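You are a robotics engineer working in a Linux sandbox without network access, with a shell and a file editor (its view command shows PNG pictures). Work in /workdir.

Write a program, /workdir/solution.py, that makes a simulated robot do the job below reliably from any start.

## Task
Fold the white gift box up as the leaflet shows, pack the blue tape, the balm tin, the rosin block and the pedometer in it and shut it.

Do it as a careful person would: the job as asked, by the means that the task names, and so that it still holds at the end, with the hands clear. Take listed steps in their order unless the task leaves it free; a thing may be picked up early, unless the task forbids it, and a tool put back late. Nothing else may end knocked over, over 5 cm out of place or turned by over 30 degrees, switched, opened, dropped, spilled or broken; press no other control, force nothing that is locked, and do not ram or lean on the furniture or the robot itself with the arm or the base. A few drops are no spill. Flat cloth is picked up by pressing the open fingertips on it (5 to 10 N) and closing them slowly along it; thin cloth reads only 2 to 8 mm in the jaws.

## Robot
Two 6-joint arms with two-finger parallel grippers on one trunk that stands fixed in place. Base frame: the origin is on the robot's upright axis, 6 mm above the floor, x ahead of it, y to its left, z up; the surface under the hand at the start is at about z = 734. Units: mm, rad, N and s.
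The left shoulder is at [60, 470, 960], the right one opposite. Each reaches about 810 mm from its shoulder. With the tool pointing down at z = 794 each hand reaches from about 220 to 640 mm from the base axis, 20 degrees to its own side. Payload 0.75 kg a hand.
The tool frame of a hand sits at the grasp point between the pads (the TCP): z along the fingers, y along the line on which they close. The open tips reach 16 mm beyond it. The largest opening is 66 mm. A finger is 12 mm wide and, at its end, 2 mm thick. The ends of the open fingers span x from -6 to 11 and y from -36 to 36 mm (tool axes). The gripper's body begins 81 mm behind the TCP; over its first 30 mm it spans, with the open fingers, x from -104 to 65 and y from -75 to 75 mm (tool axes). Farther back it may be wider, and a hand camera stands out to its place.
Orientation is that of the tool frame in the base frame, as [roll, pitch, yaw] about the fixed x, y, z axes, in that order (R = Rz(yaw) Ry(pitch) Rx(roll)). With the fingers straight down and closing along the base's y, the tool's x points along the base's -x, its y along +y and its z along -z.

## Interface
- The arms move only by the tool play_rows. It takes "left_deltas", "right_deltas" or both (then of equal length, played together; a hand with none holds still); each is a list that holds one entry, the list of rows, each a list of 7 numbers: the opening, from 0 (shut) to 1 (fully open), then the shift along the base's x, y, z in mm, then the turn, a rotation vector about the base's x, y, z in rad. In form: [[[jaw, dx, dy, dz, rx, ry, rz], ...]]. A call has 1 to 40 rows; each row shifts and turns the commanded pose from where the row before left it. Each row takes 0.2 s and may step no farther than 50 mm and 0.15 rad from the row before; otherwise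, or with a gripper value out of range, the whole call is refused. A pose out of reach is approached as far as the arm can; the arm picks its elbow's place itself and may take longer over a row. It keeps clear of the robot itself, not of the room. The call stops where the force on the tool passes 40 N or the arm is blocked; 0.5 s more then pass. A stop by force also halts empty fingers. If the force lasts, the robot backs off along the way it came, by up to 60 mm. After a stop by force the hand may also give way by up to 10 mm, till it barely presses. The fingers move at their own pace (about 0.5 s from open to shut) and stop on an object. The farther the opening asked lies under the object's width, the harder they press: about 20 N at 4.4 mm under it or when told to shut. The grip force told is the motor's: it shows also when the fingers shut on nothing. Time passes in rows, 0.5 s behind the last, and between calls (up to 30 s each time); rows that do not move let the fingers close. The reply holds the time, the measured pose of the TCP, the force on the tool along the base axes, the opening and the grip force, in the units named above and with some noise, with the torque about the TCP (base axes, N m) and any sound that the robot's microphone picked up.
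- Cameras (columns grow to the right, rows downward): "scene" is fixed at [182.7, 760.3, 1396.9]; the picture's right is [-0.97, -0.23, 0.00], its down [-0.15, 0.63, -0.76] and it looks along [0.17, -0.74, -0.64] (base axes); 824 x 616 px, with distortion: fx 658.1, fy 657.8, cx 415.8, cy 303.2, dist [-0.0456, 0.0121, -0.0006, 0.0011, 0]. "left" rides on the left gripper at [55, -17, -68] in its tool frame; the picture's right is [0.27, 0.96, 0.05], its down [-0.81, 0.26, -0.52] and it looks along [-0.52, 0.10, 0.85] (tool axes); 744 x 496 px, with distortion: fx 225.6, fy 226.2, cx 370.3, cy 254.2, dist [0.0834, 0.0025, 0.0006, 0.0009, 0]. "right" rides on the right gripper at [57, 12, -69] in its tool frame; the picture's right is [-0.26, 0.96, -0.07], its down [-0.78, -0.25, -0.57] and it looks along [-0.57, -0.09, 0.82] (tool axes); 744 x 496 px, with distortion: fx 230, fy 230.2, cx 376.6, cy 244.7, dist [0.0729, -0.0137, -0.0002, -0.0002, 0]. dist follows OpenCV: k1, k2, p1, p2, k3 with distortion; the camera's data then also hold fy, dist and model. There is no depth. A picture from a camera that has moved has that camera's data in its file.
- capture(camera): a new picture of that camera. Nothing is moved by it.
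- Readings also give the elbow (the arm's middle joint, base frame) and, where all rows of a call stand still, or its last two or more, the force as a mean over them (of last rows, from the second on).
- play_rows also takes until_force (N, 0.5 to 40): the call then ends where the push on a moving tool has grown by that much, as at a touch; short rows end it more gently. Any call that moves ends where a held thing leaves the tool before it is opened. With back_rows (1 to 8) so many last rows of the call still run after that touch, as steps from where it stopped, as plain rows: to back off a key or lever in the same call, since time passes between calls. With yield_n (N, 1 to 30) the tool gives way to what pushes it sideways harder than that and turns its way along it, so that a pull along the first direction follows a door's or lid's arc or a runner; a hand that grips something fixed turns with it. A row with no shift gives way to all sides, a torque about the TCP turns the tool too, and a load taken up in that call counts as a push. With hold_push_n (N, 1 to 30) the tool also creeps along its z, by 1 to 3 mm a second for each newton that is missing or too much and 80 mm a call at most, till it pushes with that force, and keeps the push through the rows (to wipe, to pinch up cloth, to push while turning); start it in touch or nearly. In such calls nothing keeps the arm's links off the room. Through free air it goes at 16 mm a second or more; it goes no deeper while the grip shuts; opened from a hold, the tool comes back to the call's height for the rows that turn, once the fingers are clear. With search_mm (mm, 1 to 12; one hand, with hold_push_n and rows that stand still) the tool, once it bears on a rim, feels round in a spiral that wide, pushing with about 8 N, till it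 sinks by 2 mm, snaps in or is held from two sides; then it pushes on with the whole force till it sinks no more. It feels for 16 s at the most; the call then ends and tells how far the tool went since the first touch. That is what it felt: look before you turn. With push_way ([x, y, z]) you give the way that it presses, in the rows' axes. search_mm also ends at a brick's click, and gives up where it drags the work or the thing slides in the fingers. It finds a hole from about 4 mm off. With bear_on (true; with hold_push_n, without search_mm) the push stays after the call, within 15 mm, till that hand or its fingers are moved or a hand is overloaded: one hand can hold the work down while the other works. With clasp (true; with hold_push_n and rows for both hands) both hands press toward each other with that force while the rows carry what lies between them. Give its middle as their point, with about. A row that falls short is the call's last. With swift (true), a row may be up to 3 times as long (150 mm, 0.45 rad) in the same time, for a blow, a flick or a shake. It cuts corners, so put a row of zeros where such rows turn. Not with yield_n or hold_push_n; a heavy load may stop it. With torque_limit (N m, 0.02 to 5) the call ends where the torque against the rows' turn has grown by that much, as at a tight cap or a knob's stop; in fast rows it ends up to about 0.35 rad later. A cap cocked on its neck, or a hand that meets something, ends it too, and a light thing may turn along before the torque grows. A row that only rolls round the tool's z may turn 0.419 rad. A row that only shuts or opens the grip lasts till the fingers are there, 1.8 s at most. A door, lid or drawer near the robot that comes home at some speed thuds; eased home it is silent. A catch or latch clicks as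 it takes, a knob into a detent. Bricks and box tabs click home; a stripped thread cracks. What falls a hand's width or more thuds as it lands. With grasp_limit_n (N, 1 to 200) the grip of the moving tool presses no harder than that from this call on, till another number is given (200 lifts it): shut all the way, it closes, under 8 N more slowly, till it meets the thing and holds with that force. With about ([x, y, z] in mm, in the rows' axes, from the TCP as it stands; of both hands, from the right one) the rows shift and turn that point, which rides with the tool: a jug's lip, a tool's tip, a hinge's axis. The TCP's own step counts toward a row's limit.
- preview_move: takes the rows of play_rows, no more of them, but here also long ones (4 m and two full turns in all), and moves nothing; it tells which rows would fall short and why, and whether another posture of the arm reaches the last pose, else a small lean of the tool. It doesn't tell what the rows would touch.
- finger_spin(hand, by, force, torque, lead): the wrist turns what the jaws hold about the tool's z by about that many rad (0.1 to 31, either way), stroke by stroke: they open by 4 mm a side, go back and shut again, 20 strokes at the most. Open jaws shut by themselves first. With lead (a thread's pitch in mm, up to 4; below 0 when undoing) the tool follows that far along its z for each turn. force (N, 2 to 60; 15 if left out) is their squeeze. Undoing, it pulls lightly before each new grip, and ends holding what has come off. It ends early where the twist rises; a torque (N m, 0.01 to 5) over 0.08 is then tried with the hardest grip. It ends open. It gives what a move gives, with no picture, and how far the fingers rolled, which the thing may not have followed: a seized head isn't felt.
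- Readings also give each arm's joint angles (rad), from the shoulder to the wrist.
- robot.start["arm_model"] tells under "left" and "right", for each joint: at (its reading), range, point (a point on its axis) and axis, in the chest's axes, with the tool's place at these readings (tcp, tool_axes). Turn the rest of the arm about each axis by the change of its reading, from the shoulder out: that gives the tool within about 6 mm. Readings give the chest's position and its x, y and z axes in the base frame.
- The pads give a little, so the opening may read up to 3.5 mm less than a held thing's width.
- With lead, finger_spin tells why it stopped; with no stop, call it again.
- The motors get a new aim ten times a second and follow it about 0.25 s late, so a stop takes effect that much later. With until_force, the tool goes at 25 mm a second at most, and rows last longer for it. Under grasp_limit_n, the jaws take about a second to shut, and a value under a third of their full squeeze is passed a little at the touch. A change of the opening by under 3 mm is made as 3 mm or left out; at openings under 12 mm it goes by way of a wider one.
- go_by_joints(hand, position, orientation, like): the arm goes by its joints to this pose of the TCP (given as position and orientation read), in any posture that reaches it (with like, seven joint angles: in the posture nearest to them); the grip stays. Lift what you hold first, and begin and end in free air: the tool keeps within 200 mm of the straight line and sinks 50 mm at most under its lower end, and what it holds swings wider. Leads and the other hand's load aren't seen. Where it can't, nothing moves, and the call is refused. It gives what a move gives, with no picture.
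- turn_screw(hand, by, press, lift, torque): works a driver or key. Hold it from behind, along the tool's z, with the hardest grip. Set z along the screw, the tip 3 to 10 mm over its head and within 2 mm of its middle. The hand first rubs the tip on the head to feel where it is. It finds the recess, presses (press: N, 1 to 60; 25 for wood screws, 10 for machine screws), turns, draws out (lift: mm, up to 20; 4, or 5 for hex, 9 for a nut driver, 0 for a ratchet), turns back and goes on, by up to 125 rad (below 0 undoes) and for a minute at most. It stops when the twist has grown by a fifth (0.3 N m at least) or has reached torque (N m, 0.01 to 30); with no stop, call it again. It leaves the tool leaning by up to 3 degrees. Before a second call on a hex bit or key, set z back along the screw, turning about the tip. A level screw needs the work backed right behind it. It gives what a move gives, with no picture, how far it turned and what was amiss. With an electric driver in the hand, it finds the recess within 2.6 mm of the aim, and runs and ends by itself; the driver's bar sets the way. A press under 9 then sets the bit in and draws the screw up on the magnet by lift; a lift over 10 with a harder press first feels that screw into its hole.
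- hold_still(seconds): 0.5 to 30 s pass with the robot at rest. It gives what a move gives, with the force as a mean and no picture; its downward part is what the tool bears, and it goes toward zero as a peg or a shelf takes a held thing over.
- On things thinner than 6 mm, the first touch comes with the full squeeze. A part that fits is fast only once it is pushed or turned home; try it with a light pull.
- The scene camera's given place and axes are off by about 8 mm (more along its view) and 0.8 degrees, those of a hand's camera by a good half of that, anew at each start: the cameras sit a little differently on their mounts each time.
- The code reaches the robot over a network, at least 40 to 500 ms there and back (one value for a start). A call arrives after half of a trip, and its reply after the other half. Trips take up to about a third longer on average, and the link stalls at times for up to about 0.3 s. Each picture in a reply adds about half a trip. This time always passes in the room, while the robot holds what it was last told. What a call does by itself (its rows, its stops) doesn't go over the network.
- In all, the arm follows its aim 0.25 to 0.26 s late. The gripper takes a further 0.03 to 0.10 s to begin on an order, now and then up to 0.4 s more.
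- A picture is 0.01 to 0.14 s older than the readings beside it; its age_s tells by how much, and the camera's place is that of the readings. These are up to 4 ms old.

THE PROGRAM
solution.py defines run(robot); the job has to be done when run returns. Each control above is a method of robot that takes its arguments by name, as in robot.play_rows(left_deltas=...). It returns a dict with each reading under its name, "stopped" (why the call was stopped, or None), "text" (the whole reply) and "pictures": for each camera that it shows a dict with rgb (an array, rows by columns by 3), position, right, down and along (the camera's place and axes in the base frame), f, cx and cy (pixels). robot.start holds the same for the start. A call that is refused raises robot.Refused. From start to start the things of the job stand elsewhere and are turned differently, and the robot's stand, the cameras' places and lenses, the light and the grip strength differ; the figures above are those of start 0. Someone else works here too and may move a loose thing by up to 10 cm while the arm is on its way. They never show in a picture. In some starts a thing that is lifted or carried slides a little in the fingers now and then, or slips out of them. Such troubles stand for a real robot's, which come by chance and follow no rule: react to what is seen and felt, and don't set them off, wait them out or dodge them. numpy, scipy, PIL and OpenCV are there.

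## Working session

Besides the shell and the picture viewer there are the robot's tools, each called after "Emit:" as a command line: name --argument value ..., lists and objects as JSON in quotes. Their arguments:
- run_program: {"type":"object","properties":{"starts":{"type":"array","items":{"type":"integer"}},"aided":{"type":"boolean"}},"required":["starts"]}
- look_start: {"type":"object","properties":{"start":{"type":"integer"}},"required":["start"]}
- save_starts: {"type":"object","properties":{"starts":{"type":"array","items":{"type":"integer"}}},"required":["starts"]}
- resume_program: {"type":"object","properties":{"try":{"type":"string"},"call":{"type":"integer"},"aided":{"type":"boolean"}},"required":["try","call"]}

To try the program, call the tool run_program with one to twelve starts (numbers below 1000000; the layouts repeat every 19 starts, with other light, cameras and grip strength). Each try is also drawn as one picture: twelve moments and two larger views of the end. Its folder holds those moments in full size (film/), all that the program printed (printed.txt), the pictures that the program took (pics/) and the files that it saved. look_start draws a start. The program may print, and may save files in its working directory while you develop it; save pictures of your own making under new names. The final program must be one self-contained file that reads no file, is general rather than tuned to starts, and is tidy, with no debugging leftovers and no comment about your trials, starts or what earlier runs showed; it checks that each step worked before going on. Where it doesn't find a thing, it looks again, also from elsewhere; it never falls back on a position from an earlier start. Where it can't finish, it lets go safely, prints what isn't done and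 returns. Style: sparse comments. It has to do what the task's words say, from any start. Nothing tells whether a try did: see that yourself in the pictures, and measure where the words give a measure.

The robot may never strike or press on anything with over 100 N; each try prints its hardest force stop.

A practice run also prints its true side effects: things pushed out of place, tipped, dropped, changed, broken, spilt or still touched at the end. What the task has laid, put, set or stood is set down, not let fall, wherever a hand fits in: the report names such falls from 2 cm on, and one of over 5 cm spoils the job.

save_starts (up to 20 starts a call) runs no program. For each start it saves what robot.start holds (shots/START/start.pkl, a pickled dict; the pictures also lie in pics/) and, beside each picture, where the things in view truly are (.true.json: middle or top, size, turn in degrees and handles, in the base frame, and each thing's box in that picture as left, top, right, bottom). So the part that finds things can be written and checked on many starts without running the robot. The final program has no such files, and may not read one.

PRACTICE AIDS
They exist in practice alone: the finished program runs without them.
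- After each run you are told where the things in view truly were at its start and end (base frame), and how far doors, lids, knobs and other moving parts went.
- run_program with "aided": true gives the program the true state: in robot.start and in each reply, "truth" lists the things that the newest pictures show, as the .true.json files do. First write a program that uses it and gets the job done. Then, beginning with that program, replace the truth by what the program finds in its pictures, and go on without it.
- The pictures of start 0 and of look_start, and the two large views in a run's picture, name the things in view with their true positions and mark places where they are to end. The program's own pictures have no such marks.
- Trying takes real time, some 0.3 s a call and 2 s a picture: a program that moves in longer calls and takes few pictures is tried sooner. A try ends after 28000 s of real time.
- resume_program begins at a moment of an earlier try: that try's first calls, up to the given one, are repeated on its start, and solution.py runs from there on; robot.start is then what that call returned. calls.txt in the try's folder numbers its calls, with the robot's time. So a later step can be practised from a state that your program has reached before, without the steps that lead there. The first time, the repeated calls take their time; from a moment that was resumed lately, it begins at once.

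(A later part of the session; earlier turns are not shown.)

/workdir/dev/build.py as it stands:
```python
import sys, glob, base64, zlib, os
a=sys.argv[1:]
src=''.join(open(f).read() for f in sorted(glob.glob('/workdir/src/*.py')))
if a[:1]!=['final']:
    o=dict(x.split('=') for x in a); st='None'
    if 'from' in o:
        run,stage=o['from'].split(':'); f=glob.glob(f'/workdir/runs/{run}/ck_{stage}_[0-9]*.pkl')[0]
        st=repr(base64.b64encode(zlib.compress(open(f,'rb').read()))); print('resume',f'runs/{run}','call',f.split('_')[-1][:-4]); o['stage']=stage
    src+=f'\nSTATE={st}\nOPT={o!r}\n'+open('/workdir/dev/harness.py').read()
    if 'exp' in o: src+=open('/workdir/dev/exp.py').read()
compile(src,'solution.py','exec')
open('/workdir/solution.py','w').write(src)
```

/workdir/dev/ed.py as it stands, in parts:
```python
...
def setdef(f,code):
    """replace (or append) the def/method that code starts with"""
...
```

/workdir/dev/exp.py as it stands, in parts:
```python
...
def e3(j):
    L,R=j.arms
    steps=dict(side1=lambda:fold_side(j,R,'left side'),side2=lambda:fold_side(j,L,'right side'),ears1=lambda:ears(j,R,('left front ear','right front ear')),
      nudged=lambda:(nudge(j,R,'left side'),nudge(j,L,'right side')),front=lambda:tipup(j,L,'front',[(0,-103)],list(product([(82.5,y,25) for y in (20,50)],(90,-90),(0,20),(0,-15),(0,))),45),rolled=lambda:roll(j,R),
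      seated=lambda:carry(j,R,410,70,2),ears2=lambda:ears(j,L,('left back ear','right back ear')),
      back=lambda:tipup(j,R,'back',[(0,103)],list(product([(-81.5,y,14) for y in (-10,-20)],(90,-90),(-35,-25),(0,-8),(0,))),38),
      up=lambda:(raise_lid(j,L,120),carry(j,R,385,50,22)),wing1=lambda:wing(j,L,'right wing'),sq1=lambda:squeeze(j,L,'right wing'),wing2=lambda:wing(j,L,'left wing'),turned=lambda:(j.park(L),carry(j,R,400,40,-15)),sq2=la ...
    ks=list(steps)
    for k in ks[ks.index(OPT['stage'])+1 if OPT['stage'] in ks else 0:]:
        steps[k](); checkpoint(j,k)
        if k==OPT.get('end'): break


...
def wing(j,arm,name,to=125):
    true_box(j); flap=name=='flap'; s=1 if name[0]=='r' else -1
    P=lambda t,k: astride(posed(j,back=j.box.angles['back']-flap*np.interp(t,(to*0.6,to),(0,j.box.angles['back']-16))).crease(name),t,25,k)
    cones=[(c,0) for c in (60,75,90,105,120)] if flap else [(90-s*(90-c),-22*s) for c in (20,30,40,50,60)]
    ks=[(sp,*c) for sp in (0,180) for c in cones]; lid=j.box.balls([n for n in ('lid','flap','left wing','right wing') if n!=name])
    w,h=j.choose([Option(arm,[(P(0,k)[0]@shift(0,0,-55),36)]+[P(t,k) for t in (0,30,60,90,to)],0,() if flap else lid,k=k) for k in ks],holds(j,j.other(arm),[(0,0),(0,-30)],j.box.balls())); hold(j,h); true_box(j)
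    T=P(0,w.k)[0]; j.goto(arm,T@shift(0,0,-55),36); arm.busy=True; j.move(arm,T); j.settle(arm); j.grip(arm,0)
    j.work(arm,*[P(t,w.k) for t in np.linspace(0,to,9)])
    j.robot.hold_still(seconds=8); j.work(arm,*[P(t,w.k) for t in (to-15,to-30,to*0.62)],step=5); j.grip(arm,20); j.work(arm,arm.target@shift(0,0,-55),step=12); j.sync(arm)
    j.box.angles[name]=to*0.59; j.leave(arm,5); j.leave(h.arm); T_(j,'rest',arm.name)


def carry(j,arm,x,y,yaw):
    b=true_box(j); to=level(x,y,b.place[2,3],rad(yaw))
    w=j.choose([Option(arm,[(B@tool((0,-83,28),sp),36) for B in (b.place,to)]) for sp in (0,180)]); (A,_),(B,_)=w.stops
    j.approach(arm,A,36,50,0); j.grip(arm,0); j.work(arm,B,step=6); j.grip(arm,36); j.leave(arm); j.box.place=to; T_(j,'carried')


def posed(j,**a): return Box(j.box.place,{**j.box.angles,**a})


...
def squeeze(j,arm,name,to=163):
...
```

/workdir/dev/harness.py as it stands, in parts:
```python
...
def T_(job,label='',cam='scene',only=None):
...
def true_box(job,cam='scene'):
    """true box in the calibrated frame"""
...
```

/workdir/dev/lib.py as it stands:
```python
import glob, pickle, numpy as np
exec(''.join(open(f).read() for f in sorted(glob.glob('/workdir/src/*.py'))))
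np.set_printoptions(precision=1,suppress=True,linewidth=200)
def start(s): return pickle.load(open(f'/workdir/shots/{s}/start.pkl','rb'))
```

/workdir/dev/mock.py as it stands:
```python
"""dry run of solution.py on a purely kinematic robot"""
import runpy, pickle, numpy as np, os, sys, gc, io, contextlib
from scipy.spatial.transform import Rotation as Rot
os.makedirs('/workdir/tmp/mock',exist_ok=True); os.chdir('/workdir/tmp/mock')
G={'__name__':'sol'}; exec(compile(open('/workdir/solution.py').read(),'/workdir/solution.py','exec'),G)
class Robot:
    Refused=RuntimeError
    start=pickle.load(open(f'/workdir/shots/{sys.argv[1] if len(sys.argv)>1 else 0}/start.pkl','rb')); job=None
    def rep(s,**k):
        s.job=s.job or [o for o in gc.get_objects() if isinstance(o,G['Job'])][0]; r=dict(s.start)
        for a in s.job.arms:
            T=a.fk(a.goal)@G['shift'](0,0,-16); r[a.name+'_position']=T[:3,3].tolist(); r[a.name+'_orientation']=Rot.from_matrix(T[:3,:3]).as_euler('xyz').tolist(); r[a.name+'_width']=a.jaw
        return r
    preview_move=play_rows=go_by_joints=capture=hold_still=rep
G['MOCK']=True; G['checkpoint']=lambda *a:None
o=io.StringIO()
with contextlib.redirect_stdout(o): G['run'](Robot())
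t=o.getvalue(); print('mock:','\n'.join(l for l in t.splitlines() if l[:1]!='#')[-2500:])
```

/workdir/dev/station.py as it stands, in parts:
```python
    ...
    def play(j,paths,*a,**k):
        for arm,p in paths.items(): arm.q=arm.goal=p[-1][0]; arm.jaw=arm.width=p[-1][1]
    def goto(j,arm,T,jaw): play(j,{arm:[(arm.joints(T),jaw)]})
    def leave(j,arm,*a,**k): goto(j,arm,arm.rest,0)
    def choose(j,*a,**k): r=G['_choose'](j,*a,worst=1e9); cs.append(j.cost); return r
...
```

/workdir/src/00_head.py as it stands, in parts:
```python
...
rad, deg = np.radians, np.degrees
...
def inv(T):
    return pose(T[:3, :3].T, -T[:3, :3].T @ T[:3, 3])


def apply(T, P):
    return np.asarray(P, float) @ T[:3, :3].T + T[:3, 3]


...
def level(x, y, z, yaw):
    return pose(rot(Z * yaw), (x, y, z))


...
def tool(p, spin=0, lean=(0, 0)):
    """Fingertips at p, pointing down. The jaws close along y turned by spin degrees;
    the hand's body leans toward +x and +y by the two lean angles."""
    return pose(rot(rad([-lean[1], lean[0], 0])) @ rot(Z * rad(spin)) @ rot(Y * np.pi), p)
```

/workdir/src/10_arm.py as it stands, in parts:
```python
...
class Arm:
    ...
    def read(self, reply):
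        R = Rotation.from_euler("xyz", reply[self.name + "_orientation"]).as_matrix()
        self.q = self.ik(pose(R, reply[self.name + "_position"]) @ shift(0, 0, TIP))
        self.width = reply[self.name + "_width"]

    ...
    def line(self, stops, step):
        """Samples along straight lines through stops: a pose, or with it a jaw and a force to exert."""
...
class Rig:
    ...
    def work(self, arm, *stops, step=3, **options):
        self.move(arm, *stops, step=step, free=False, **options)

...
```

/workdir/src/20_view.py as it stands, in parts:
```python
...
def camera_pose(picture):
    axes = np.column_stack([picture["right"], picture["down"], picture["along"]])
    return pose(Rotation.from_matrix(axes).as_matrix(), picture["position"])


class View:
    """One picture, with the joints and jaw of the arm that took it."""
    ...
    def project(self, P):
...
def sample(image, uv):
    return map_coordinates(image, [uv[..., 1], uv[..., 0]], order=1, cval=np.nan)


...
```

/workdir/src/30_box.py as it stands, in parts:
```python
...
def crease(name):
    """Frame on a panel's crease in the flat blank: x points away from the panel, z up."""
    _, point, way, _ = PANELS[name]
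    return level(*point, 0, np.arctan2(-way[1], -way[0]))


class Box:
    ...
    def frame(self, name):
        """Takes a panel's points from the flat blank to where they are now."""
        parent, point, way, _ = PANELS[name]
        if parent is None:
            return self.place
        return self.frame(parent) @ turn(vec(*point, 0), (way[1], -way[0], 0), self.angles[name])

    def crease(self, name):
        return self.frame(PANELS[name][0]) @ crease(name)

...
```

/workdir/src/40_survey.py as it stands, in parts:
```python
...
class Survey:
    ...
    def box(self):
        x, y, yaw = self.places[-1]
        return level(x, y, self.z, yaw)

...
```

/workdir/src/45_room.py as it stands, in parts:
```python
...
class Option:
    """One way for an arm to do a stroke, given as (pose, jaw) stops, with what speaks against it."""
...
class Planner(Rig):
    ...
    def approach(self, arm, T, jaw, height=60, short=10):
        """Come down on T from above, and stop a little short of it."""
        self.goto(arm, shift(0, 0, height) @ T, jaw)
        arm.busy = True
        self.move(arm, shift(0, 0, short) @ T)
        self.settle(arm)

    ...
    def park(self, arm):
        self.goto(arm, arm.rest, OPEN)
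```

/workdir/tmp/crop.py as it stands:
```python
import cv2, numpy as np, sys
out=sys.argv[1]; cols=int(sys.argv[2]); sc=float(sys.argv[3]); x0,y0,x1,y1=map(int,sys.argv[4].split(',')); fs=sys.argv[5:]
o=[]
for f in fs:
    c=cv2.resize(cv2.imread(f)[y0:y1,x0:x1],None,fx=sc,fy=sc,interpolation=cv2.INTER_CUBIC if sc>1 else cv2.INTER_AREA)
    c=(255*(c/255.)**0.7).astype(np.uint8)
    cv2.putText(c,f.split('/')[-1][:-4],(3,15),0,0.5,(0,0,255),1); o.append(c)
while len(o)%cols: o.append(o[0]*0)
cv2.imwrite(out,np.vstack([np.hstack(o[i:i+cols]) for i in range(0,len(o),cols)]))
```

Emit:
resume_program --try "runs/056_start0" --call 650 --aided true

```text
start 0: the program ran to its end; ended at 1546 s after 19 calls; force stops 1, the hardest at 40 N; side effects: lifter box roll is still touched; lifter box lid is still touched; lifter box flap is still touched; picture: runs/057_start0/film.png
truly, at the start (base frame, mm): white gift box middle [390.0, 57.0, 735.0], turned -14.0 degrees; blue tape middle [272.0, -260.0, 748.0], turned 16.0 degrees; white gift box inside top [391.0, 58.0, 737.0], turned -14.0 degrees; balm tin middle [288.0, -204.0, 748.0], turned -5.0 degrees; rosin block middle [359.0, -218.0, 748.0], turned 115.0 degrees; pedometer middle [374.0, -292.0, 747.0], turned 23.0 degrees; white gift box left front ear middle [261.0, -28.0, 735.0], turned to -0.0 degrees (shut 90.0, open 0.0); white gift box front wall middle [364.0, -51.0, 735.0], turned to -0.0 degrees (shut 90.0, open 0.0); white gift box left side middle [288.0, 81.0, 735.0], turned to 0.0 degrees (shut 90.0, open 0.0); white gift box wall top middle [358.0, -78.0, 735.0], turned to -0.0 degrees (shut 90.0, open 0.0); white gift box inner wall middle [352.0, -104.0, 735.0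], turned to 0.0 degrees (shut 90.0, open 0.0); gift goods tray middle [313.0, -247.0, 739.0], turned -92.0 degrees; white gift box right front ear middle [467.0, -77.0, 735.0], turned to -0.0 degrees (shut 90.0, open 0.0); white gift box left back ear middle [314.0, 188.0, 735.0], turned to 0.0 degrees (shut 90.0, open 0.0); white gift box right side middle [493.0, 32.0, 735.0], turned to 0.0 degrees (shut 90.0, open 0.0); white gift box back wall middle [416.0, 164.0, 735.0], turned to -0.0 degrees (shut 90.0, open 0.0)
truly, at the end (base frame, mm): white gift box middle [398.0, 18.0, 735.0], turned -15.0 degrees; blue tape middle [419.0, -23.0, 747.0], turned 120.0 degrees; balm tin middle [375.0, 63.0, 747.0], turned 170.0 degrees; rosin block middle [438.0, 43.0, 747.0], turned -15.0 degrees; pedometer middle [355.0, -4.0, 746.0], turned -106.0 degrees; white gift box wall top middle [376.0, -62.0, 783.0], turned to 85.6 degrees (shut 90.0, open 0.0); white gift box lid middle [400.0, 28.0, 812.0], turned to 69.4 degrees (shut 90.0, open 0.0); white gift box lid flap middle [378.0, -55.0, 824.0], turned to 80.6 degrees (shut 90.0, open 0.0); white gift box front wall middle [375.0, -65.0, 759.0], turned to 90.5 degrees (shut 90.0, open 0.0); white gift box inner wall middle [377.0, -58.0, 760.0], turned to 93.5 degrees (shut 90.0, open 0.0); white gift box right lid wing middle [473.0, -1.0, 796.0], turned to 87.1 degrees (shut 90.0, open 0.0); white gift box left lid wing middle [327.0, 38.0, 796.0], turned to 99.9 degrees (shut 90.0, open 0.0); white gift box back wall middle [420.0, 102.0, 759.0], turned to 89.8 degrees (shut 90.0, open 0.0); white gift box right back ear middle [472.0, 85.0, 760.0], turned to 89.6 degrees (shut 90.0, open 0.0); white gift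 box right side middle [477.0, -3.0, 759.0], turned to 89.0 degrees (shut 90.0, open 0.0); white gift box left back ear middle [366.0, 113.0, 760.0], turned to 89.6 degrees (shut 90.0, open 0.0)
truly, parts that move: white gift box left front ear turns from 90 (shut) to 0 (open) degrees: -0 at the start, -0 to 90.9 on the way, 90.9 at the end; white gift box front wall turns from 90 (shut) to 0 (open) degrees: -0 at the start, -0 to 90.5 on the way, 90.5 at the end; white gift box left side turns from 90 (shut) to 0 (open) degrees: 0 at the start, 0 to 89.2 on the way, 89 at the end; white gift box wall top turns from 90 (shut) to 0 (open) degrees: -0 at the start, -0 to 86.6 on the way, 85.6 at the end; white gift box inner wall turns from 90 (shut) to 0 (open) degrees: 0 at the start, 0 to 94.1 on the way, 93.5 at the end; white gift box right front ear turns from 90 (shut) to 0 (open) degrees: -0 at the start, -0 to 89.6 on the way, 89.6 at the end; white gift box left back ear turns from 90 (shut) to 0 (open) degrees: 0 at the start, 0 to 90.1 on the way, 89.6 at the end; white gift box right side turns from 90 (shut) to 0 (open) degrees: 0 at the start, 0 to 89.2 on the way, 89 at the end
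#662 (90, 50): T=86 lid=44 F=89 I=94 Lf=90 B=90 Lw=100 Lb=90 Rb=90 Rw=85 flap=73 B(394,21,735,-13,0) l(1,57,79.7)e(1,3,1)w0g16F(1,-4,-5)15 r(1,-82,50.4)e(1,-3,-3)w0g16F(-1,2,-9)11
#664 (90, 60): lid=58 Rw=87 B(394,21,735,-13,0) l(0,44,75.2)e(0,4,-2)w0g16F(-0,-6,-3)18 r(1,-82,50.3)e(1,-3,-3)w0g16F(-1,2,-9)12
#666 (90, 70): lid=66 B(394,21,735,-13,0) l(3,24,75.9)e(3,7,1)w0g16F(-0,-7,-6)23 r(1,-82,50.3)e(1,-3,-3)w0g16F(-1,2,-9)11
#668 (90, 76): lid=68 flap=80 Rb=97 B(395,20,735,-14,0) l(7,15,75.9)e(7,15,5)w0g15F(-0,-15,-11)35 r(2,-82,50.2)e(2,-3,-3)w0g15F(-1,4,-10)14
   [ 669 stopped in row 5 (left hand): the force on the tool passed its limit at 40 N (the readings are from after the stop); the commanded pose is now the measured one ]
File "e3:985 > <lambda>:982 > shut:1119 > work:278 > move:275 > play:269 > send:323 Failed('a move was cut short (stopped in row 5 (left hand): the force on the too
```

```bash
cd /workdir && dev/p <<'EOF'
setdef('dev/exp.py','''
def shut(j):
    L,R=j.arms; b=true_box(j); b0,l0=b.angles['back'],b.angles['lid']
    def P(back,lid,r,k,off=0):
        lean=np.interp(back+lid,(40,90,150,180),(70,50,25,10)); off+=6*abs(np.sin(rad(180-back-lid-lean)))
        p=apply(inv(j.box.place)@posed(j,back=back,lid=lid).frame('lid'),(0,134.4+r,-1.5-off))
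        return j.box.place@tool(p,k[0],(k[1],lean)),0
    path=[(b0,l0,150,25),(b0+10,l0,150,0),(60,15,130,0),(75,20,90,0),(85,25,50,0),(90,35,45,0),(90,50,45,0),(90,64,45,0)]
    S=lambda y,z,k:(j.box.place@tool((0,y-6*np.cos(rad(k[2])),z-6*np.sin(rad(k[2]))),k[0],(k[1],-k[2])),0)
    F=lambda lid,flap,k:S(*apply(inv(j.box.place)@posed(j,back=90,lid=lid,flap=flap).frame('flap'),(0,297.5+20,-1.5))[1:],k)
    w,h=j.choose([Option(L,[P(*s[:3],k,s[3]) for s in path],(k[1]/60)**2,k=k) for k in product((0,180),(0,-15,15,-30))],
      [Option(R,[S(-88,44,k),F(64,60,k),F(80,104,k)],(k[1]/60)**2,k=k) for k in product((0,180),(0,-15,15,-30),(28,38,45,55))])
    j.approach(R,*S(-96,44,h.k),40,0); j.work(R,S(-89,44,h.k))
    j.goto(L,*P(*path[0][:3],w.k,50)); L.busy=True
    j.work(L,*[P(*s[:3],w.k,s[3])+(-Z*4*(s[1]>30),) for s in path],step=5); T_(j,'down')
    j.work(R,S(-105,44,h.k),S(-105,120,h.k),F(64,45,h.k),step=8); T_(j,'there')
    for lid,fl in ((64,73),(66,90),(70,104),(75,108),(80,108)):
        j.play({L:L.line([P(90,lid,45,w.k)+(-Z*7,)],1),R:R.line([F(lid,fl,h.k)+(Y*4*(fl>80),)],3)},False); T_(j,(lid,fl))
    j.work(R,S(-100,72,h.k)); T_(j,'clear'); j.work(L,P(90,90,45,w.k)+(-Z*10,)); T_(j,90)
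    j.work(R,S(-100,85,h.k),S(-56,85,h.k),S(-56,56,h.k),S(-56,56,h.k)+(-Z*15,),step=5); T_(j,'press'); j.robot.hold_still(seconds=15)
    j.leave(L); T_(j,'one'); j.leave(R); j.box.angles.update(back=90,lid=90); j.park(L); j.robot.hold_still(seconds=25); T_(j,'rest',only='B lid flap Lw Rw')
''')
EOF
python3 dev/build.py exp=e3 from=056_start0:packed && python3 dev/mock.py
```

```text
resume runs/056_start0 call 650
mock: 
```

Emit:
resume_program --try "runs/056_start0" --call 650 --aided true

```text
start 0: the program ran to its end; ended at 1620 s after 39 calls; force stops 0; side effects: none; picture: runs/058_start0/film.png
truly, at the start (base frame, mm): white gift box middle [390.0, 57.0, 735.0], turned -14.0 degrees; blue tape middle [272.0, -260.0, 748.0], turned 16.0 degrees; white gift box inside top [391.0, 58.0, 737.0], turned -14.0 degrees; balm tin middle [288.0, -204.0, 748.0], turned -5.0 degrees; rosin block middle [359.0, -218.0, 748.0], turned 115.0 degrees; pedometer middle [374.0, -292.0, 747.0], turned 23.0 degrees; white gift box left front ear middle [261.0, -28.0, 735.0], turned to -0.0 degrees (shut 90.0, open 0.0); white gift box front wall middle [364.0, -51.0, 735.0], turned to -0.0 degrees (shut 90.0, open 0.0); white gift box left side middle [288.0, 81.0, 735.0], turned to 0.0 degrees (shut 90.0, open 0.0); white gift box wall top middle [358.0, -78.0, 735.0], turned to -0.0 degrees (shut 90.0, open 0.0); white gift box inner wall middle [352.0, -104.0, 735.0], turned to 0.0 degrees (shut 90.0, open 0.0); gift goods tray middle [313.0, -247.0, 739.0], turned -92.0 degrees; white gift box right front ear middle [467.0, -77.0, 735.0], turned to -0.0 degrees (shut 90.0, open 0.0); white gift box left back ear middle [314.0,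 188.0, 735.0], turned to 0.0 degrees (shut 90.0, open 0.0); white gift box right side middle [493.0, 32.0, 735.0], turned to 0.0 degrees (shut 90.0, open 0.0); white gift box back wall middle [416.0, 164.0, 735.0], turned to -0.0 degrees (shut 90.0, open 0.0)
truly, at the end (base frame, mm): white gift box middle [393.0, 16.0, 735.0], turned -13.0 degrees; balm tin middle [369.0, 60.0, 747.0], turned 172.0 degrees; rosin block middle [432.0, 41.0, 747.0], turned -13.0 degrees; white gift box wall top middle [374.0, -66.0, 783.0], turned to 85.6 degrees (shut 90.0, open 0.0); white gift box lid flap middle [376.0, -58.0, 766.0], turned to 87.7 degrees (shut 90.0, open 0.0); white gift box inner wall middle [375.0, -62.0, 760.0], turned to 93.5 degrees (shut 90.0, open 0.0); white gift box lid middle [394.0, 23.0, 784.0], turned to 91.8 degrees (shut 90.0, open 0.0); white gift box front wall middle [373.0, -69.0, 759.0], turned to 89.4 degrees (shut 90.0, open 0.0); white gift box left front ear middle [323.0, -54.0, 759.0], turned to 89.6 degrees (shut 90.0, open 0.0); white gift box left lid wing middle [322.0, 36.0, 766.0], turned to 99.6 degrees (shut 90.0, open 0.0); white gift box right lid wing middle [469.0, 2.0, 766.0], turned to 87.7 degrees (shut 90.0, open 0.0); white gift box left side middle [313.0, 34.0, 759.0], turned to 89.5 degrees (shut 90.0, open 0.0); white gift box right side middle [473.0, -3.0, 759.0], turned to 89.5 degrees (shut 90.0, open 0.0); white gift box back wall middle [413.0, 101.0, 759.0], turned to 87.3 degrees (shut 90.0, open 0.0); white gift box left back ear middle [358.0, 109.0, 759.0], turned to 89.4 degrees (shut 90.0, open 0.0); white gift box right back ear middle [465.0, 85.0, 759.0], turned to 89.4 degrees (shut 90.0, open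 0.0)
truly, parts that move: white gift box left front ear turns from 90 (shut) to 0 (open) degrees: -0 at the start, -0 to 89.6 on the way, 89.6 at the end; white gift box front wall turns from 90 (shut) to 0 (open) degrees: -0 at the start, -0 to 89.4 on the way, 89.4 at the end; white gift box left side turns from 90 (shut) to 0 (open) degrees: 0 at the start, 0 to 89.5 on the way, 89.5 at the end; white gift box wall top turns from 90 (shut) to 0 (open) degrees: -0 at the start, -0 to 85.6 on the way, 85.6 at the end; white gift box inner wall turns from 90 (shut) to 0 (open) degrees: 0 at the start, 0 to 93.5 on the way, 93.5 at the end; white gift box right front ear turns from 90 (shut) to 0 (open) degrees: -0 at the start, -0 to -0 on the way, -0 at the end; white gift box left back ear turns from 90 (shut) to 0 (open) degrees: 0 at the start, 0 to 91.3 on the way, 89.4 at the end; white gift box right side turns from 90 (shut) to 0 (open) degrees: 0 at the start, 0 to 89.5 on the way, 89.5 at the end
#662 down: T=86 F=89 I=94 lid=58 Lf=90 B=90 flap=73 Lb=90 Rb=90 Lw=100 B(393,16,735,-13,0) l(-1,50,68.1)e(-1,3,-1)w0g15F(0,-3,-4)19 r(-0,-95,39.7)e(-0,-0,-1)w0g16F(-0,-1,2)13
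#664 there: Rw=87 B(393,16,735,-13,0) l(-1,50,67.9)e(-1,3,-1)w0g16F(0,-3,-4)16 r(-0,-85,109.7)e(-0,-1,-2)w0g16F(-1,0,1)14
#666 (64, 73): flap=80 lid=63 B(393,16,735,-13,0) l(-3,50,64.4)e(-3,3,-5)w0g16F(0,-3,-5)6 r(-1,-81,101.9)e(-1,-1,-1)w0g16F(0,-0,0)14
#668 (66, 90): flap=94 lid=69 B=89 B(393,16,735,-13,0) l(-3,51,62.3)e(-3,4,-5)w0g16F(1,-4,-5)17 r(0,-76,94.7)e(0,2,1)w0g16F(-1,4,-0)16
#670 (70, 104): flap=109 lid=75 B=87 B(393,16,735,-13,0) l(-3,51,59.7)e(-3,6,-5)w0g16F(1,-5,-6)20 r(1,-73,82.0)e(1,2,1)w0g16F(-0,1,1)11
#672 (75, 108): lid=80 B(393,16,735,-13,0) l(-3,50,56.8)e(-3,7,-4)w0g16F(1,-5,-6)19 r(1,-75,67.0)e(1,1,-0)w0g16F(-1,-0,2)6
#674 (80, 108): flap=104 lid=86 B(393,16,735,-13,0) l(-3,49,53.7)e(-3,7,-4)w0g16F(0,-5,-6)23 r(1,-78,52.6)e(1,0,-1)w0g16F(-1,1,2)6
#676 clear: flap=92 B(393,16,735,-13,0) l(-3,49,53.5)e(-3,6,-4)w0g15F(0,-4,-6)17 r(-2,-107,68.4)e(-2,-2,-1)w0g16F(1,1,-1)8
#678 90: B=90 lid=92 flap=88 B(393,16,735,-13,0) l(-3,46,48.1)e(-3,4,-2)w0g16F(0,-2,-9)18 r(-3,-108,68.1)e(-3,-2,-1)w0g16F(0,2,-1)8
#680 press: Lb=91 B(393,16,735,-13,0) l(-3,46,48.1)e(-3,4,-2)w0g16F(1,-3,-10)17 r(-7,-67,43.2)e(-7,-6,-10)w0g15F(2,-3,-9)17
#684 one: Ls=90 B(393,16,735,-13,0) l(-0,41,112.2)e(0,0,0)w0g16F(0,0,0)8 r(-7,-68,43.0)e(-7,-7,-10)w0g15F(2,-2,-9)18
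#689 rest: flap=88 lid=92 Lw=100 Rw=88 Rs=90 B(393,16,735,-13,0) r(-1,-61,113.8)e(0,0,0)w0g16F(0,-0,-0)9
```

```bash
cd /workdir
cp dev/exp.py dev/exp_ok058.py
```

```text
(no output)
```

View /workdir/runs/058_start0/film.png

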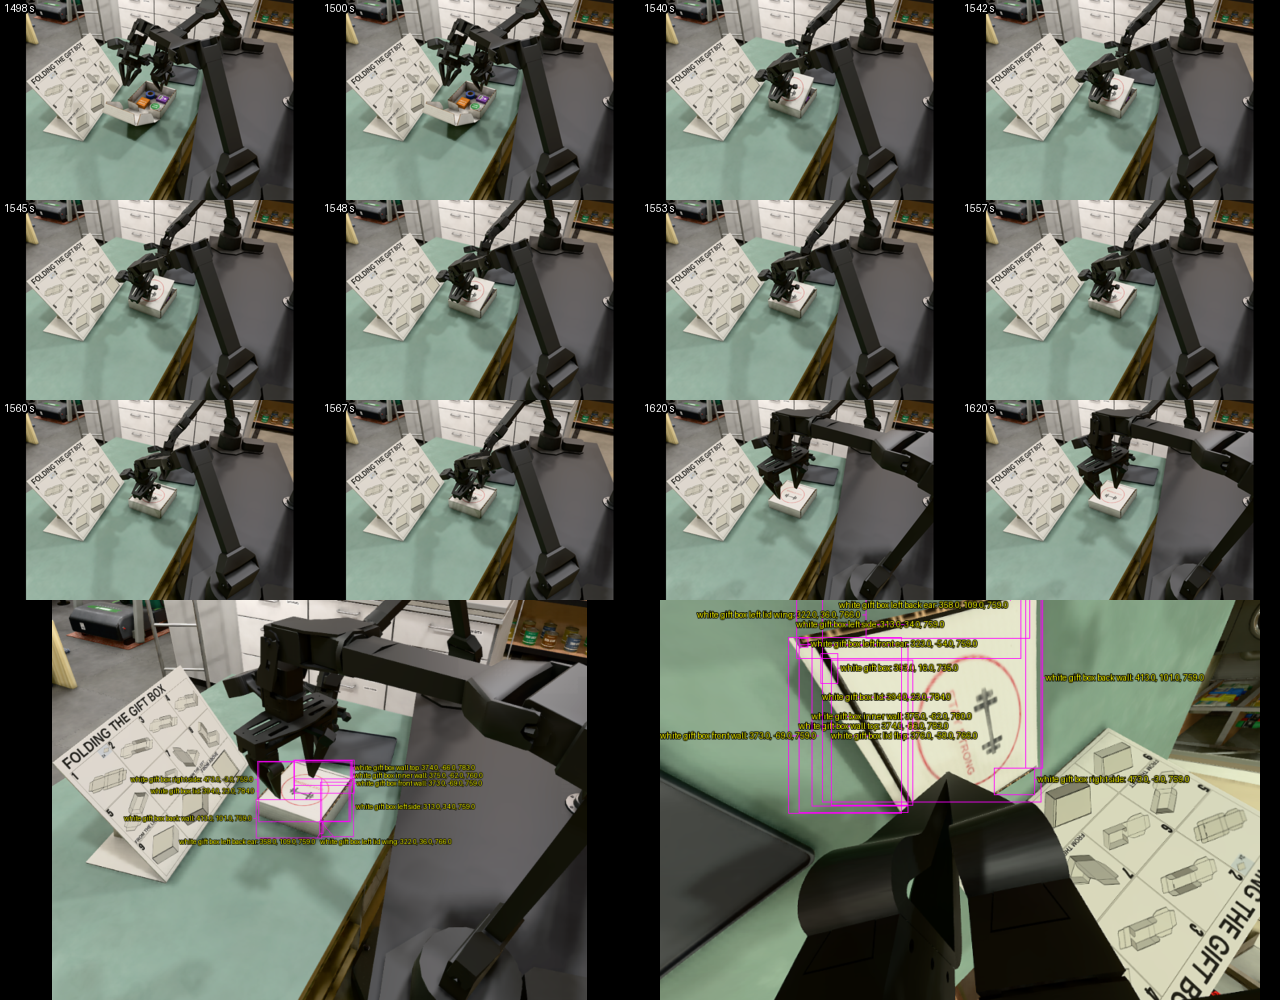

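```bash
cd /workdir && for s in 5 15 9 12 6 11; do cp shots/$s/pics/000_scene.png tmp/s$s.png; done; python3 tmp/crop.py tmp/a.png 3 0.65 0,60,824,616 tmp/s5.png tmp/s15.png tmp/s9.png tmp/s12.png tmp/s6.png tmp/s11.png; ls -la --time-style=full-iso runs/056_start0/*.pkl | awk '{print $7,$9}'; python3 - <<'EOF'
import json,glob
for s in range(19):
    tr={}
    for f in glob.glob(f'/workdir/shots/{s}/pics/*.true.json'):
        for t in json.load(open(f))['things']: tr[t['name']]=t
    print(s,tr['gift goods tray']['centre'],tr['gift goods tray']['yaw'],tr['gift goods tray']['size'],[n for n in tr if 'gift' not in n and n not in('blue tape','balm tin','rosin block','pedometer')])
EOF
```

```text
05:00:42.634412859 runs/056_start0/ck_flap_582.pkl
05:02:51.421225493 runs/056_start0/ck_packed_650.pkl
05:05:46.252060282 runs/056_start0/ck_shut_696.pkl
04:56:34.218574805 runs/056_start0/ck_sq1_494.pkl
04:59:28.207725125 runs/056_start0/ck_sq2_558.pkl
04:58:18.174578604 runs/056_start0/ck_turned_532.pkl
04:55:09.760234470 runs/056_start0/ck_wing1_464.pkl
04:57:54.042725478 runs/056_start0/ck_wing2_519.pkl
05:05:46.253651422 runs/056_start0/servo.pkl
0 [313.0, -247.0, 739.0] -92.0 [170.0, 200.0, 10.0] []
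1 [273.0, -331.0, 740.0] 131.0 [170.0, 200.0, 10.0] []
2 [439.0, -228.0, 736.0] -24.0 [170.0, 200.0, 10.0] []
3 [405.0, -239.0, 743.0] -23.0 [170.0, 200.0, 10.0] []
4 [357.0, -249.0, 743.0] -97.0 [170.0, 200.0, 10.0] []
5 [405.0, -39.0, 754.0] 40.0 [170.0, 200.0, 10.0] []
6 [335.0, -275.0, 739.0] 165.0 [170.0, 200.0, 10.0] []
7 [376.0, -305.0, 743.0] 51.0 [170.0, 200.0, 10.0] []
8 [423.0, -227.0, 739.0] 10.0 [170.0, 200.0, 10.0] []
9 [508.0, -170.0, 754.0] -162.0 [170.0, 200.0, 10.0] []
10 [331.0, -228.0, 751.0] -139.0 [170.0, 200.0, 10.0] []
11 [405.0, -258.0, 753.0] -32.0 [170.0, 200.0, 10.0] []
12 [424.0, -158.0, 749.0] 120.0 [170.0, 200.0, 10.0] []
13 [471.0, -269.0, 748.0] 171.0 [170.0, 200.0, 10.0] []
14 [404.0, -224.0, 737.0] 1.0 [170.0, 200.0, 10.0] []
15 [473.0, -99.0, 748.0] -11.0 [170.0, 200.0, 10.0] []
16 [369.0, -348.0, 754.0] 104.0 [170.0, 200.0, 10.0] []
17 [511.0, -230.0, 753.0] -4.0 [170.0, 200.0, 10.0] []Traceback (most recent call last):
  File "<stdin>", line 6, in <module>
KeyError: 'gift goods tray'
```

View /workdir/tmp/a.png

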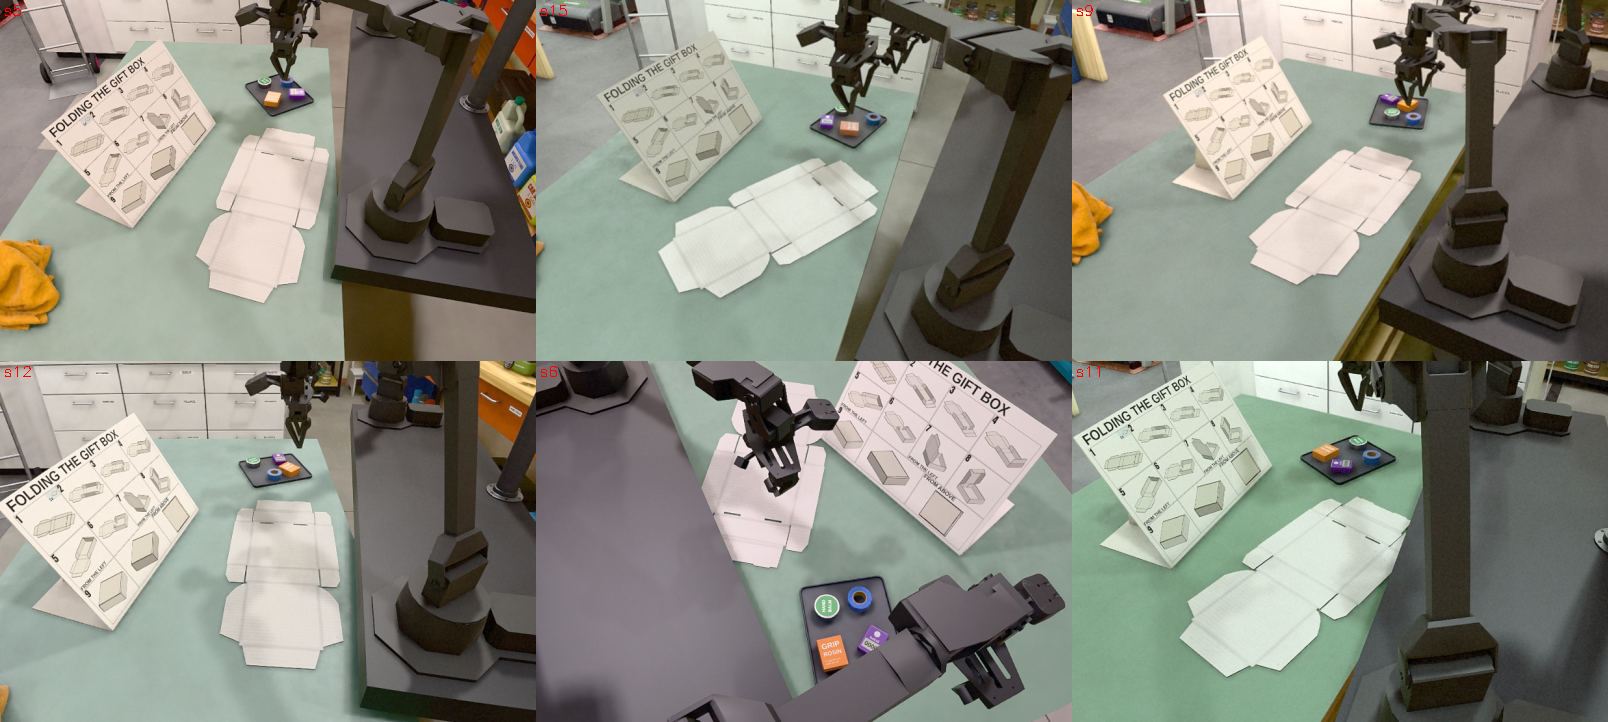

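```bash
cd /workdir && dev/p <<'EOF'
sub('dev/exp.py',"sq1=lambda:squeeze(j,L,'right wing'),","","turned=lambda:(j.park(L),carry(j,R,400,40,-15)),sq2=lambda:squeeze(j,L,'left wing'),","",
"wing(j,L,'right wing')","wing(j,L,'right wing',156)","wing(j,L,'left wing')","wing(j,L,'left wing',156)","wing(j,L,'flap')","wing(j,L,'flap',110)",
"[(90-s*(90-c),-22*s) for c in (20,30,40,50,60)]","[(90-s*(90-c),-32*s) for c in (35,40)]","for t in (0,30,60,90,to)],0,() if flap else lid,k=k)","for t in np.linspace(0,to,7)],0,(),k=k)",
".crease(name),t,25,k)",".crease(name),t,26,k)",
"    j.work(arm,*[P(t,w.k) for t in np.linspace(0,to,9)])\n","    j.work(arm,*[P(t,w.k) for t in np.linspace(0,to-20,9)]); T_(j,to-20,arm.name); j.work(arm,P(to,w.k)); T_(j,to,arm.name); T_(j,to)\n")
EOF
python3 dev/build.py exp=e3 from=050_start0:up && python3 dev/mock.py
```

```text
resume runs/050_start0 call 439
mock: cost 0.04 | l j4 0.35 q3 1.0 room 72 (180, 35, -32) | r j1 0.16 q3 0.4 room 70 (0, -30, -90, 20, -50) | apart 82
cost 0.04 | l j2 0.53 q3 1.3 room 34 (0, 140, 32) | r j1 0.16 q3 0.4 room 70 (0, -30, -90, 20, -50) | apart 53
cost 0.04 | l j4 0.28 q3 1.1 room 27 (0, 60, 0) | r j1 0.16 q3 0.4 room 70 (0, -30, -90, 20, -50) | apart 60
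cost 0.83 | r j1 0.05 q3 0.6 room 49 
cost 0.13 | r j1 0.12 q3 0.5 room 54 
cost 0.19 | r j1 0.17 q3 0.4 room 73 
cost 0.02 | r j1 0.14 q3 0.0 room 60 
cost 0.38 | l j2 0.40 q3 1.6 room 49 (0, 15) | r j1 0.31 q3 0.6 room 96 (0, 0, 28) | apart 71
```

Emit:
resume_program --try "runs/050_start0" --call 439 --aided true

```text
start 0: the program ran to its end; ended at 1357 s after 163 calls; force stops 0; side effects: none; picture: runs/059_start0/film.png
truly, at the start (base frame, mm): white gift box middle [390.0, 57.0, 735.0], turned -14.0 degrees; blue tape middle [272.0, -260.0, 748.0], turned 16.0 degrees; white gift box inside top [391.0, 58.0, 737.0], turned -14.0 degrees; balm tin middle [288.0, -204.0, 748.0], turned -5.0 degrees; rosin block middle [359.0, -218.0, 748.0], turned 115.0 degrees; pedometer middle [374.0, -292.0, 747.0], turned 23.0 degrees; white gift box left front ear middle [261.0, -28.0, 735.0], turned to -0.0 degrees (shut 90.0, open 0.0); white gift box front wall middle [364.0, -51.0, 735.0], turned to -0.0 degrees (shut 90.0, open 0.0); white gift box left side middle [288.0, 81.0, 735.0], turned to 0.0 degrees (shut 90.0, open 0.0); white gift box wall top middle [358.0, -78.0, 735.0], turned to -0.0 degrees (shut 90.0, open 0.0); white gift box inner wall middle [352.0, -104.0, 735.0], turned to 0.0 degrees (shut 90.0, open 0.0); gift goods tray middle [313.0, -247.0, 739.0], turned -92.0 degrees; white gift box right front ear middle [467.0, -77.0, 735.0], turned to -0.0 degrees (shut 90.0, open 0.0); white gift box left back ear middle [314.0, 188.0, 735.0], turned to 0.0 degrees (shut 90.0, open 0.0); white gift box right side middle [493.0, 32.0, 735.0], turned to 0.0 degrees (shut 90.0, open 0.0); white gift box back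 wall middle [416.0, 164.0, 735.0], turned to -0.0 degrees (shut 90.0, open 0.0)
truly, at the end (base frame, mm): white gift box middle [374.0, 25.0, 735.0], turned 20.0 degrees; blue tape middle [416.0, 5.0, 747.0], turned 155.0 degrees; white gift box inside top [373.0, 26.0, 737.0], turned 20.0 degrees; balm tin middle [331.0, 45.0, 747.0], turned -156.0 degrees; rosin block middle [396.0, 69.0, 747.0], turned -70.0 degrees; pedometer middle [352.0, -20.0, 746.0], turned -71.0 degrees; white gift box wall top middle [402.0, -54.0, 783.0], turned to 86.6 degrees (shut 90.0, open 0.0); white gift box front wall middle [403.0, -57.0, 759.0], turned to 89.4 degrees (shut 90.0, open 0.0); white gift box inner wall middle [401.0, -50.0, 760.0], turned to 92.5 degrees (shut 90.0, open 0.0); white gift box right front ear middle [452.0, -36.0, 760.0], turned to 89.6 degrees (shut 90.0, open 0.0); white gift box left side middle [297.0, -3.0, 759.0], turned to 89.0 degrees (shut 90.0, open 0.0); white gift box right side middle [451.0, 53.0, 759.0], turned to 89.1 degrees (shut 90.0, open 0.0); white gift box lid flap middle [279.0, 288.0, 858.0], turned to -22.2 degrees (shut 90.0, open 0.0); white gift box left lid wing middle [238.0, 174.0, 822.0], turned to 89.9 degrees (shut 90.0, open 0.0); white gift box lid middle [308.0, 208.0, 805.0], turned to 8.7 degrees (shut 90.0, open 0.0); white gift box right lid wing middle [383.0, 227.0, 822.0], turned to 89.4 degrees (shut 90.0, open 0.0)
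truly, parts that move: white gift box left front ear turns from 90 (shut) to 0 (open) degrees: -0 at the start, -0 to 89.6 on the way, 89.6 at the end; white gift box front wall turns from 90 (shut) to 0 (open) degrees: -0 at the start, -0 to 89.4 on the way, 89.4 at the end; white gift box left side turns from 90 (shut) to 0 (open) degrees: 0 at the start, 0 to 89.2 on the way, 89 at the end; white gift box wall top turns from 90 (shut) to 0 (open) degrees: -0 at the start, -0 to 86.6 on the way, 86.6 at the end; white gift box inner wall turns from 90 (shut) to 0 (open) degrees: 0 at the start, 0 to 92.5 on the way, 92.5 at the end; white gift box right front ear turns from 90 (shut) to 0 (open) degrees: -0 at the start, -0 to 89.6 on the way, 89.6 at the end; white gift box left back ear turns from 90 (shut) to 0 (open) degrees: 0 at the start, 0 to 86.8 on the way, 86.6 at the end; white gift box right side turns from 90 (shut) to 0 (open) degrees: 0 at the start, 0 to 89.2 on the way, 89.1 at the end
#455 136: I=92 F=89 T=87 Rw=135 flap=1 Lf=90 lid=12 Ls=89 Rs=89 Lb=87 Rb=88 B=42 B(392,51,735,22,0) l(60,184,145.5)e(1,-1,1)w2g20F(1,-0,-1)16
#457 156: Rw=150 flap=-41 lid=8 B(392,51,735,22,0) l(56,193,138.8)e(2,3,-1)w2g20F(0,-0,2)12
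#458 156: Rf=90 B(392,51,735,22,0) l(56,193,138.8)e(2,3,-1)w2g20F(0,-0,2)12 r(3,-34,2.9)e(-3,-1,-1)w0g16F(2,1,-21)26
#468 rest: flap=-22 Rw=90 B(388,46,735,22,0)
#488 136: Lw=133 lid=15 B(387,44,735,22,0) l(-56,185,144.3)e(3,1,-0)w2g20F(-2,-2,-2)7
#490 156: Lw=151 flap=-42 lid=12 B(386,44,735,22,0) l(-52,193,138.7)e(1,2,-1)w2g20F(-4,-6,-1)5
#491 156:  B(386,44,735,22,0) l(-52,193,138.7)e(1,2,-1)w2g20F(-4,-6,-1)5 r(3,-33,2.9)e(-3,-0,-1)w0g16F(2,1,-21)30
#501 rest: flap=-22 Lw=90 B(383,39,735,22,0)
#519 90: lid=10 B(381,37,735,22,0) l(-1,240,144.7)e(-1,2,-1)w0g15F(1,-1,2)7
#521 110: lid=8 B(381,37,735,22,0) l(-1,259,104.9)e(-1,2,-2)w0g15F(-0,-2,3)5
#522 110:  B(381,37,735,22,0) l(-1,259,104.9)e(-1,2,-2)w0g15F(-0,-2,3)5 r(5,-34,2.9)e(-1,-1,-1)w0g16F(1,1,-21)29
#532 rest: B=26 B(379,32,735,21,0)
File "e3:985 > <lambda>:982 > shut:1118 > goto:729 Failed('the left hand has no free way')
```

```bash
cd /workdir
cat > tmp/col.py <<'EOF'
exec(open('/workdir/dev/lib.py').read())
import json
for s in range(19):
    st=start(s); tr={}
    for f in glob.glob(f'/workdir/shots/{s}/pics/*.true.json'):
        for t in json.load(open(f))['things']: tr[t['name']]=t
    b=tr['white gift box']; B=level(*b['centre'],rad(b['yaw'])); o=f'{s:2d}'
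    for cam in ('scene','left','right'):
        v=View(st['pictures'][cam]); C=camera_pose(st['pictures'][cam])
        P=np.array([(x,y,b['centre'][2]) for x in range(250,560,6) for y in range(-400,450,6)],float)
        uv=v.project(apply(inv(C),P)); c=np.stack([sample(v.rgb[...,i],uv) for i in range(3)],1); c=c[np.nan_to_num(c[:,1])>95]
        g=np.log(c[:,1]/c[:,0]); 
        _,lab,cen=cv2.kmeans(np.float32(np.clip(g,-.15,.5)),2,None,(3,20,0.01),3,cv2.KMEANS_PP_CENTERS)
        for k in np.argsort(cen[:,0]):
            m=np.median(c[lab[:,0]==k],0); o+=f' {m[1]:3.0f} {100*np.log(m[1]/m[0]):3.0f} {100*np.log(m[1]/m[2]):3.0f} ;'
        o+=' |'
    print(o)
EOF
python3 tmp/col.py; P=runs/059_start0/pics; f=$(ls $P/*_right.png | tail -9 | head -8); python3 tmp/crop.py tmp/a.png 2 1 0,0,744,330 $(echo $f | cut -d' ' -f1,2,5,7) shots/3/pics/000_right.png shots/11/pics/000_right.png
```

```text
 0 226  -2   4 ; 157  17  10 ; | 227  -8   3 ; 160  16  11 ; | 211   2  11 ; 154  21  19 ; |
 1 217   6  17 ; 130  32  22 ; | 213   4   8 ; 116  28  14 ; | 203   5  19 ; 133  30  26 ; |
 2 232  -2   2 ; 174  16   5 ; | 237   3   8 ; 182  20  11 ; | 110   1 -12 ; 202  18   1 ; |
 3 222   9   4 ; 142  28   9 ; | 219   4  10 ; 132  24  15 ; | 219  -8  -3 ; 158  10   2 ; |
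 4 197  -3  11 ; 184  17  21 ; | 206  -7   6 ; 185  14  17 ; | 111   3   5 ; 210  17  17 ; |
 5 206 -11   7 ; 156   9  14 ; | 186   1  11 ; 141  22  19 ; | 117  -6  17 ; 149  13  17 ; |
 6 192 -11  -0 ; 142  15  10 ; | 220  -6  -3 ; 159  21   8 ; | 144 -16 -12 ; 135   9   9 ; |
 7 224  -6  10 ; 161  21  12 ; | 200  -7   9 ; 145  21  14 ; | 166 -23  12 ; 170  21  24 ; |
 8 204  -2  16 ; 167  20  30 ; | 211  -6   2 ; 171  12  14 ; | 159   4  15 ; 122  45  32 ; |
 9 210  -9   6 ; 132  12  12 ; | 212   4   5 ; 131  25  12 ; | 181   4   8 ; 117  26  13 ; |
10 196  -1   4 ; 155  16  11 ; | 235  -2  -2 ; 175  14   6 ; | 201  -4  12 ; 161  19  19 ; |
11 218   7   9 ; 140  35  27 ; | 230   1  14 ; 147  26  31 ; | 223  -4   5 ; 138  21  22 ; |
12 192  -4   7 ; 160  13   8 ; | 200   5  13 ; 163  26  17 ; | 163   8  11 ; 144  28  13 ; |
13 195  -2  11 ; 153  19  16 ; | 189  -2  17 ; 151  22  24 ; | 157 -20   5 ; 135  10  11 ; |
14 204   7  -4 ; 157  37  15 ; | 207  -3   1 ; 149  28  21 ; | 198  -2   6 ; 157  30  25 ; |
15 205   0   7 ; 138  18  14 ; | 207  -5   6 ; 127  15  13 ; | 159 -22   7 ; 124   4  15 ; |
16 215  -6   9 ; 131  20  27 ; | 234   4   9 ; 138  30  26 ; | 213  -9   2 ; 127  19  19 ; |
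17 204  -2   7 ; 123  17  20 ; | 222   3  12 ; 135  26  28 ; | 249  -2   6 ; 159  13  19 ; |
18 196  -4   4 ; 188  18  13 ; | 200  -0   5 ; 171  24  15 ; | 162 -14   7 ; 151  12  17 ; |
```

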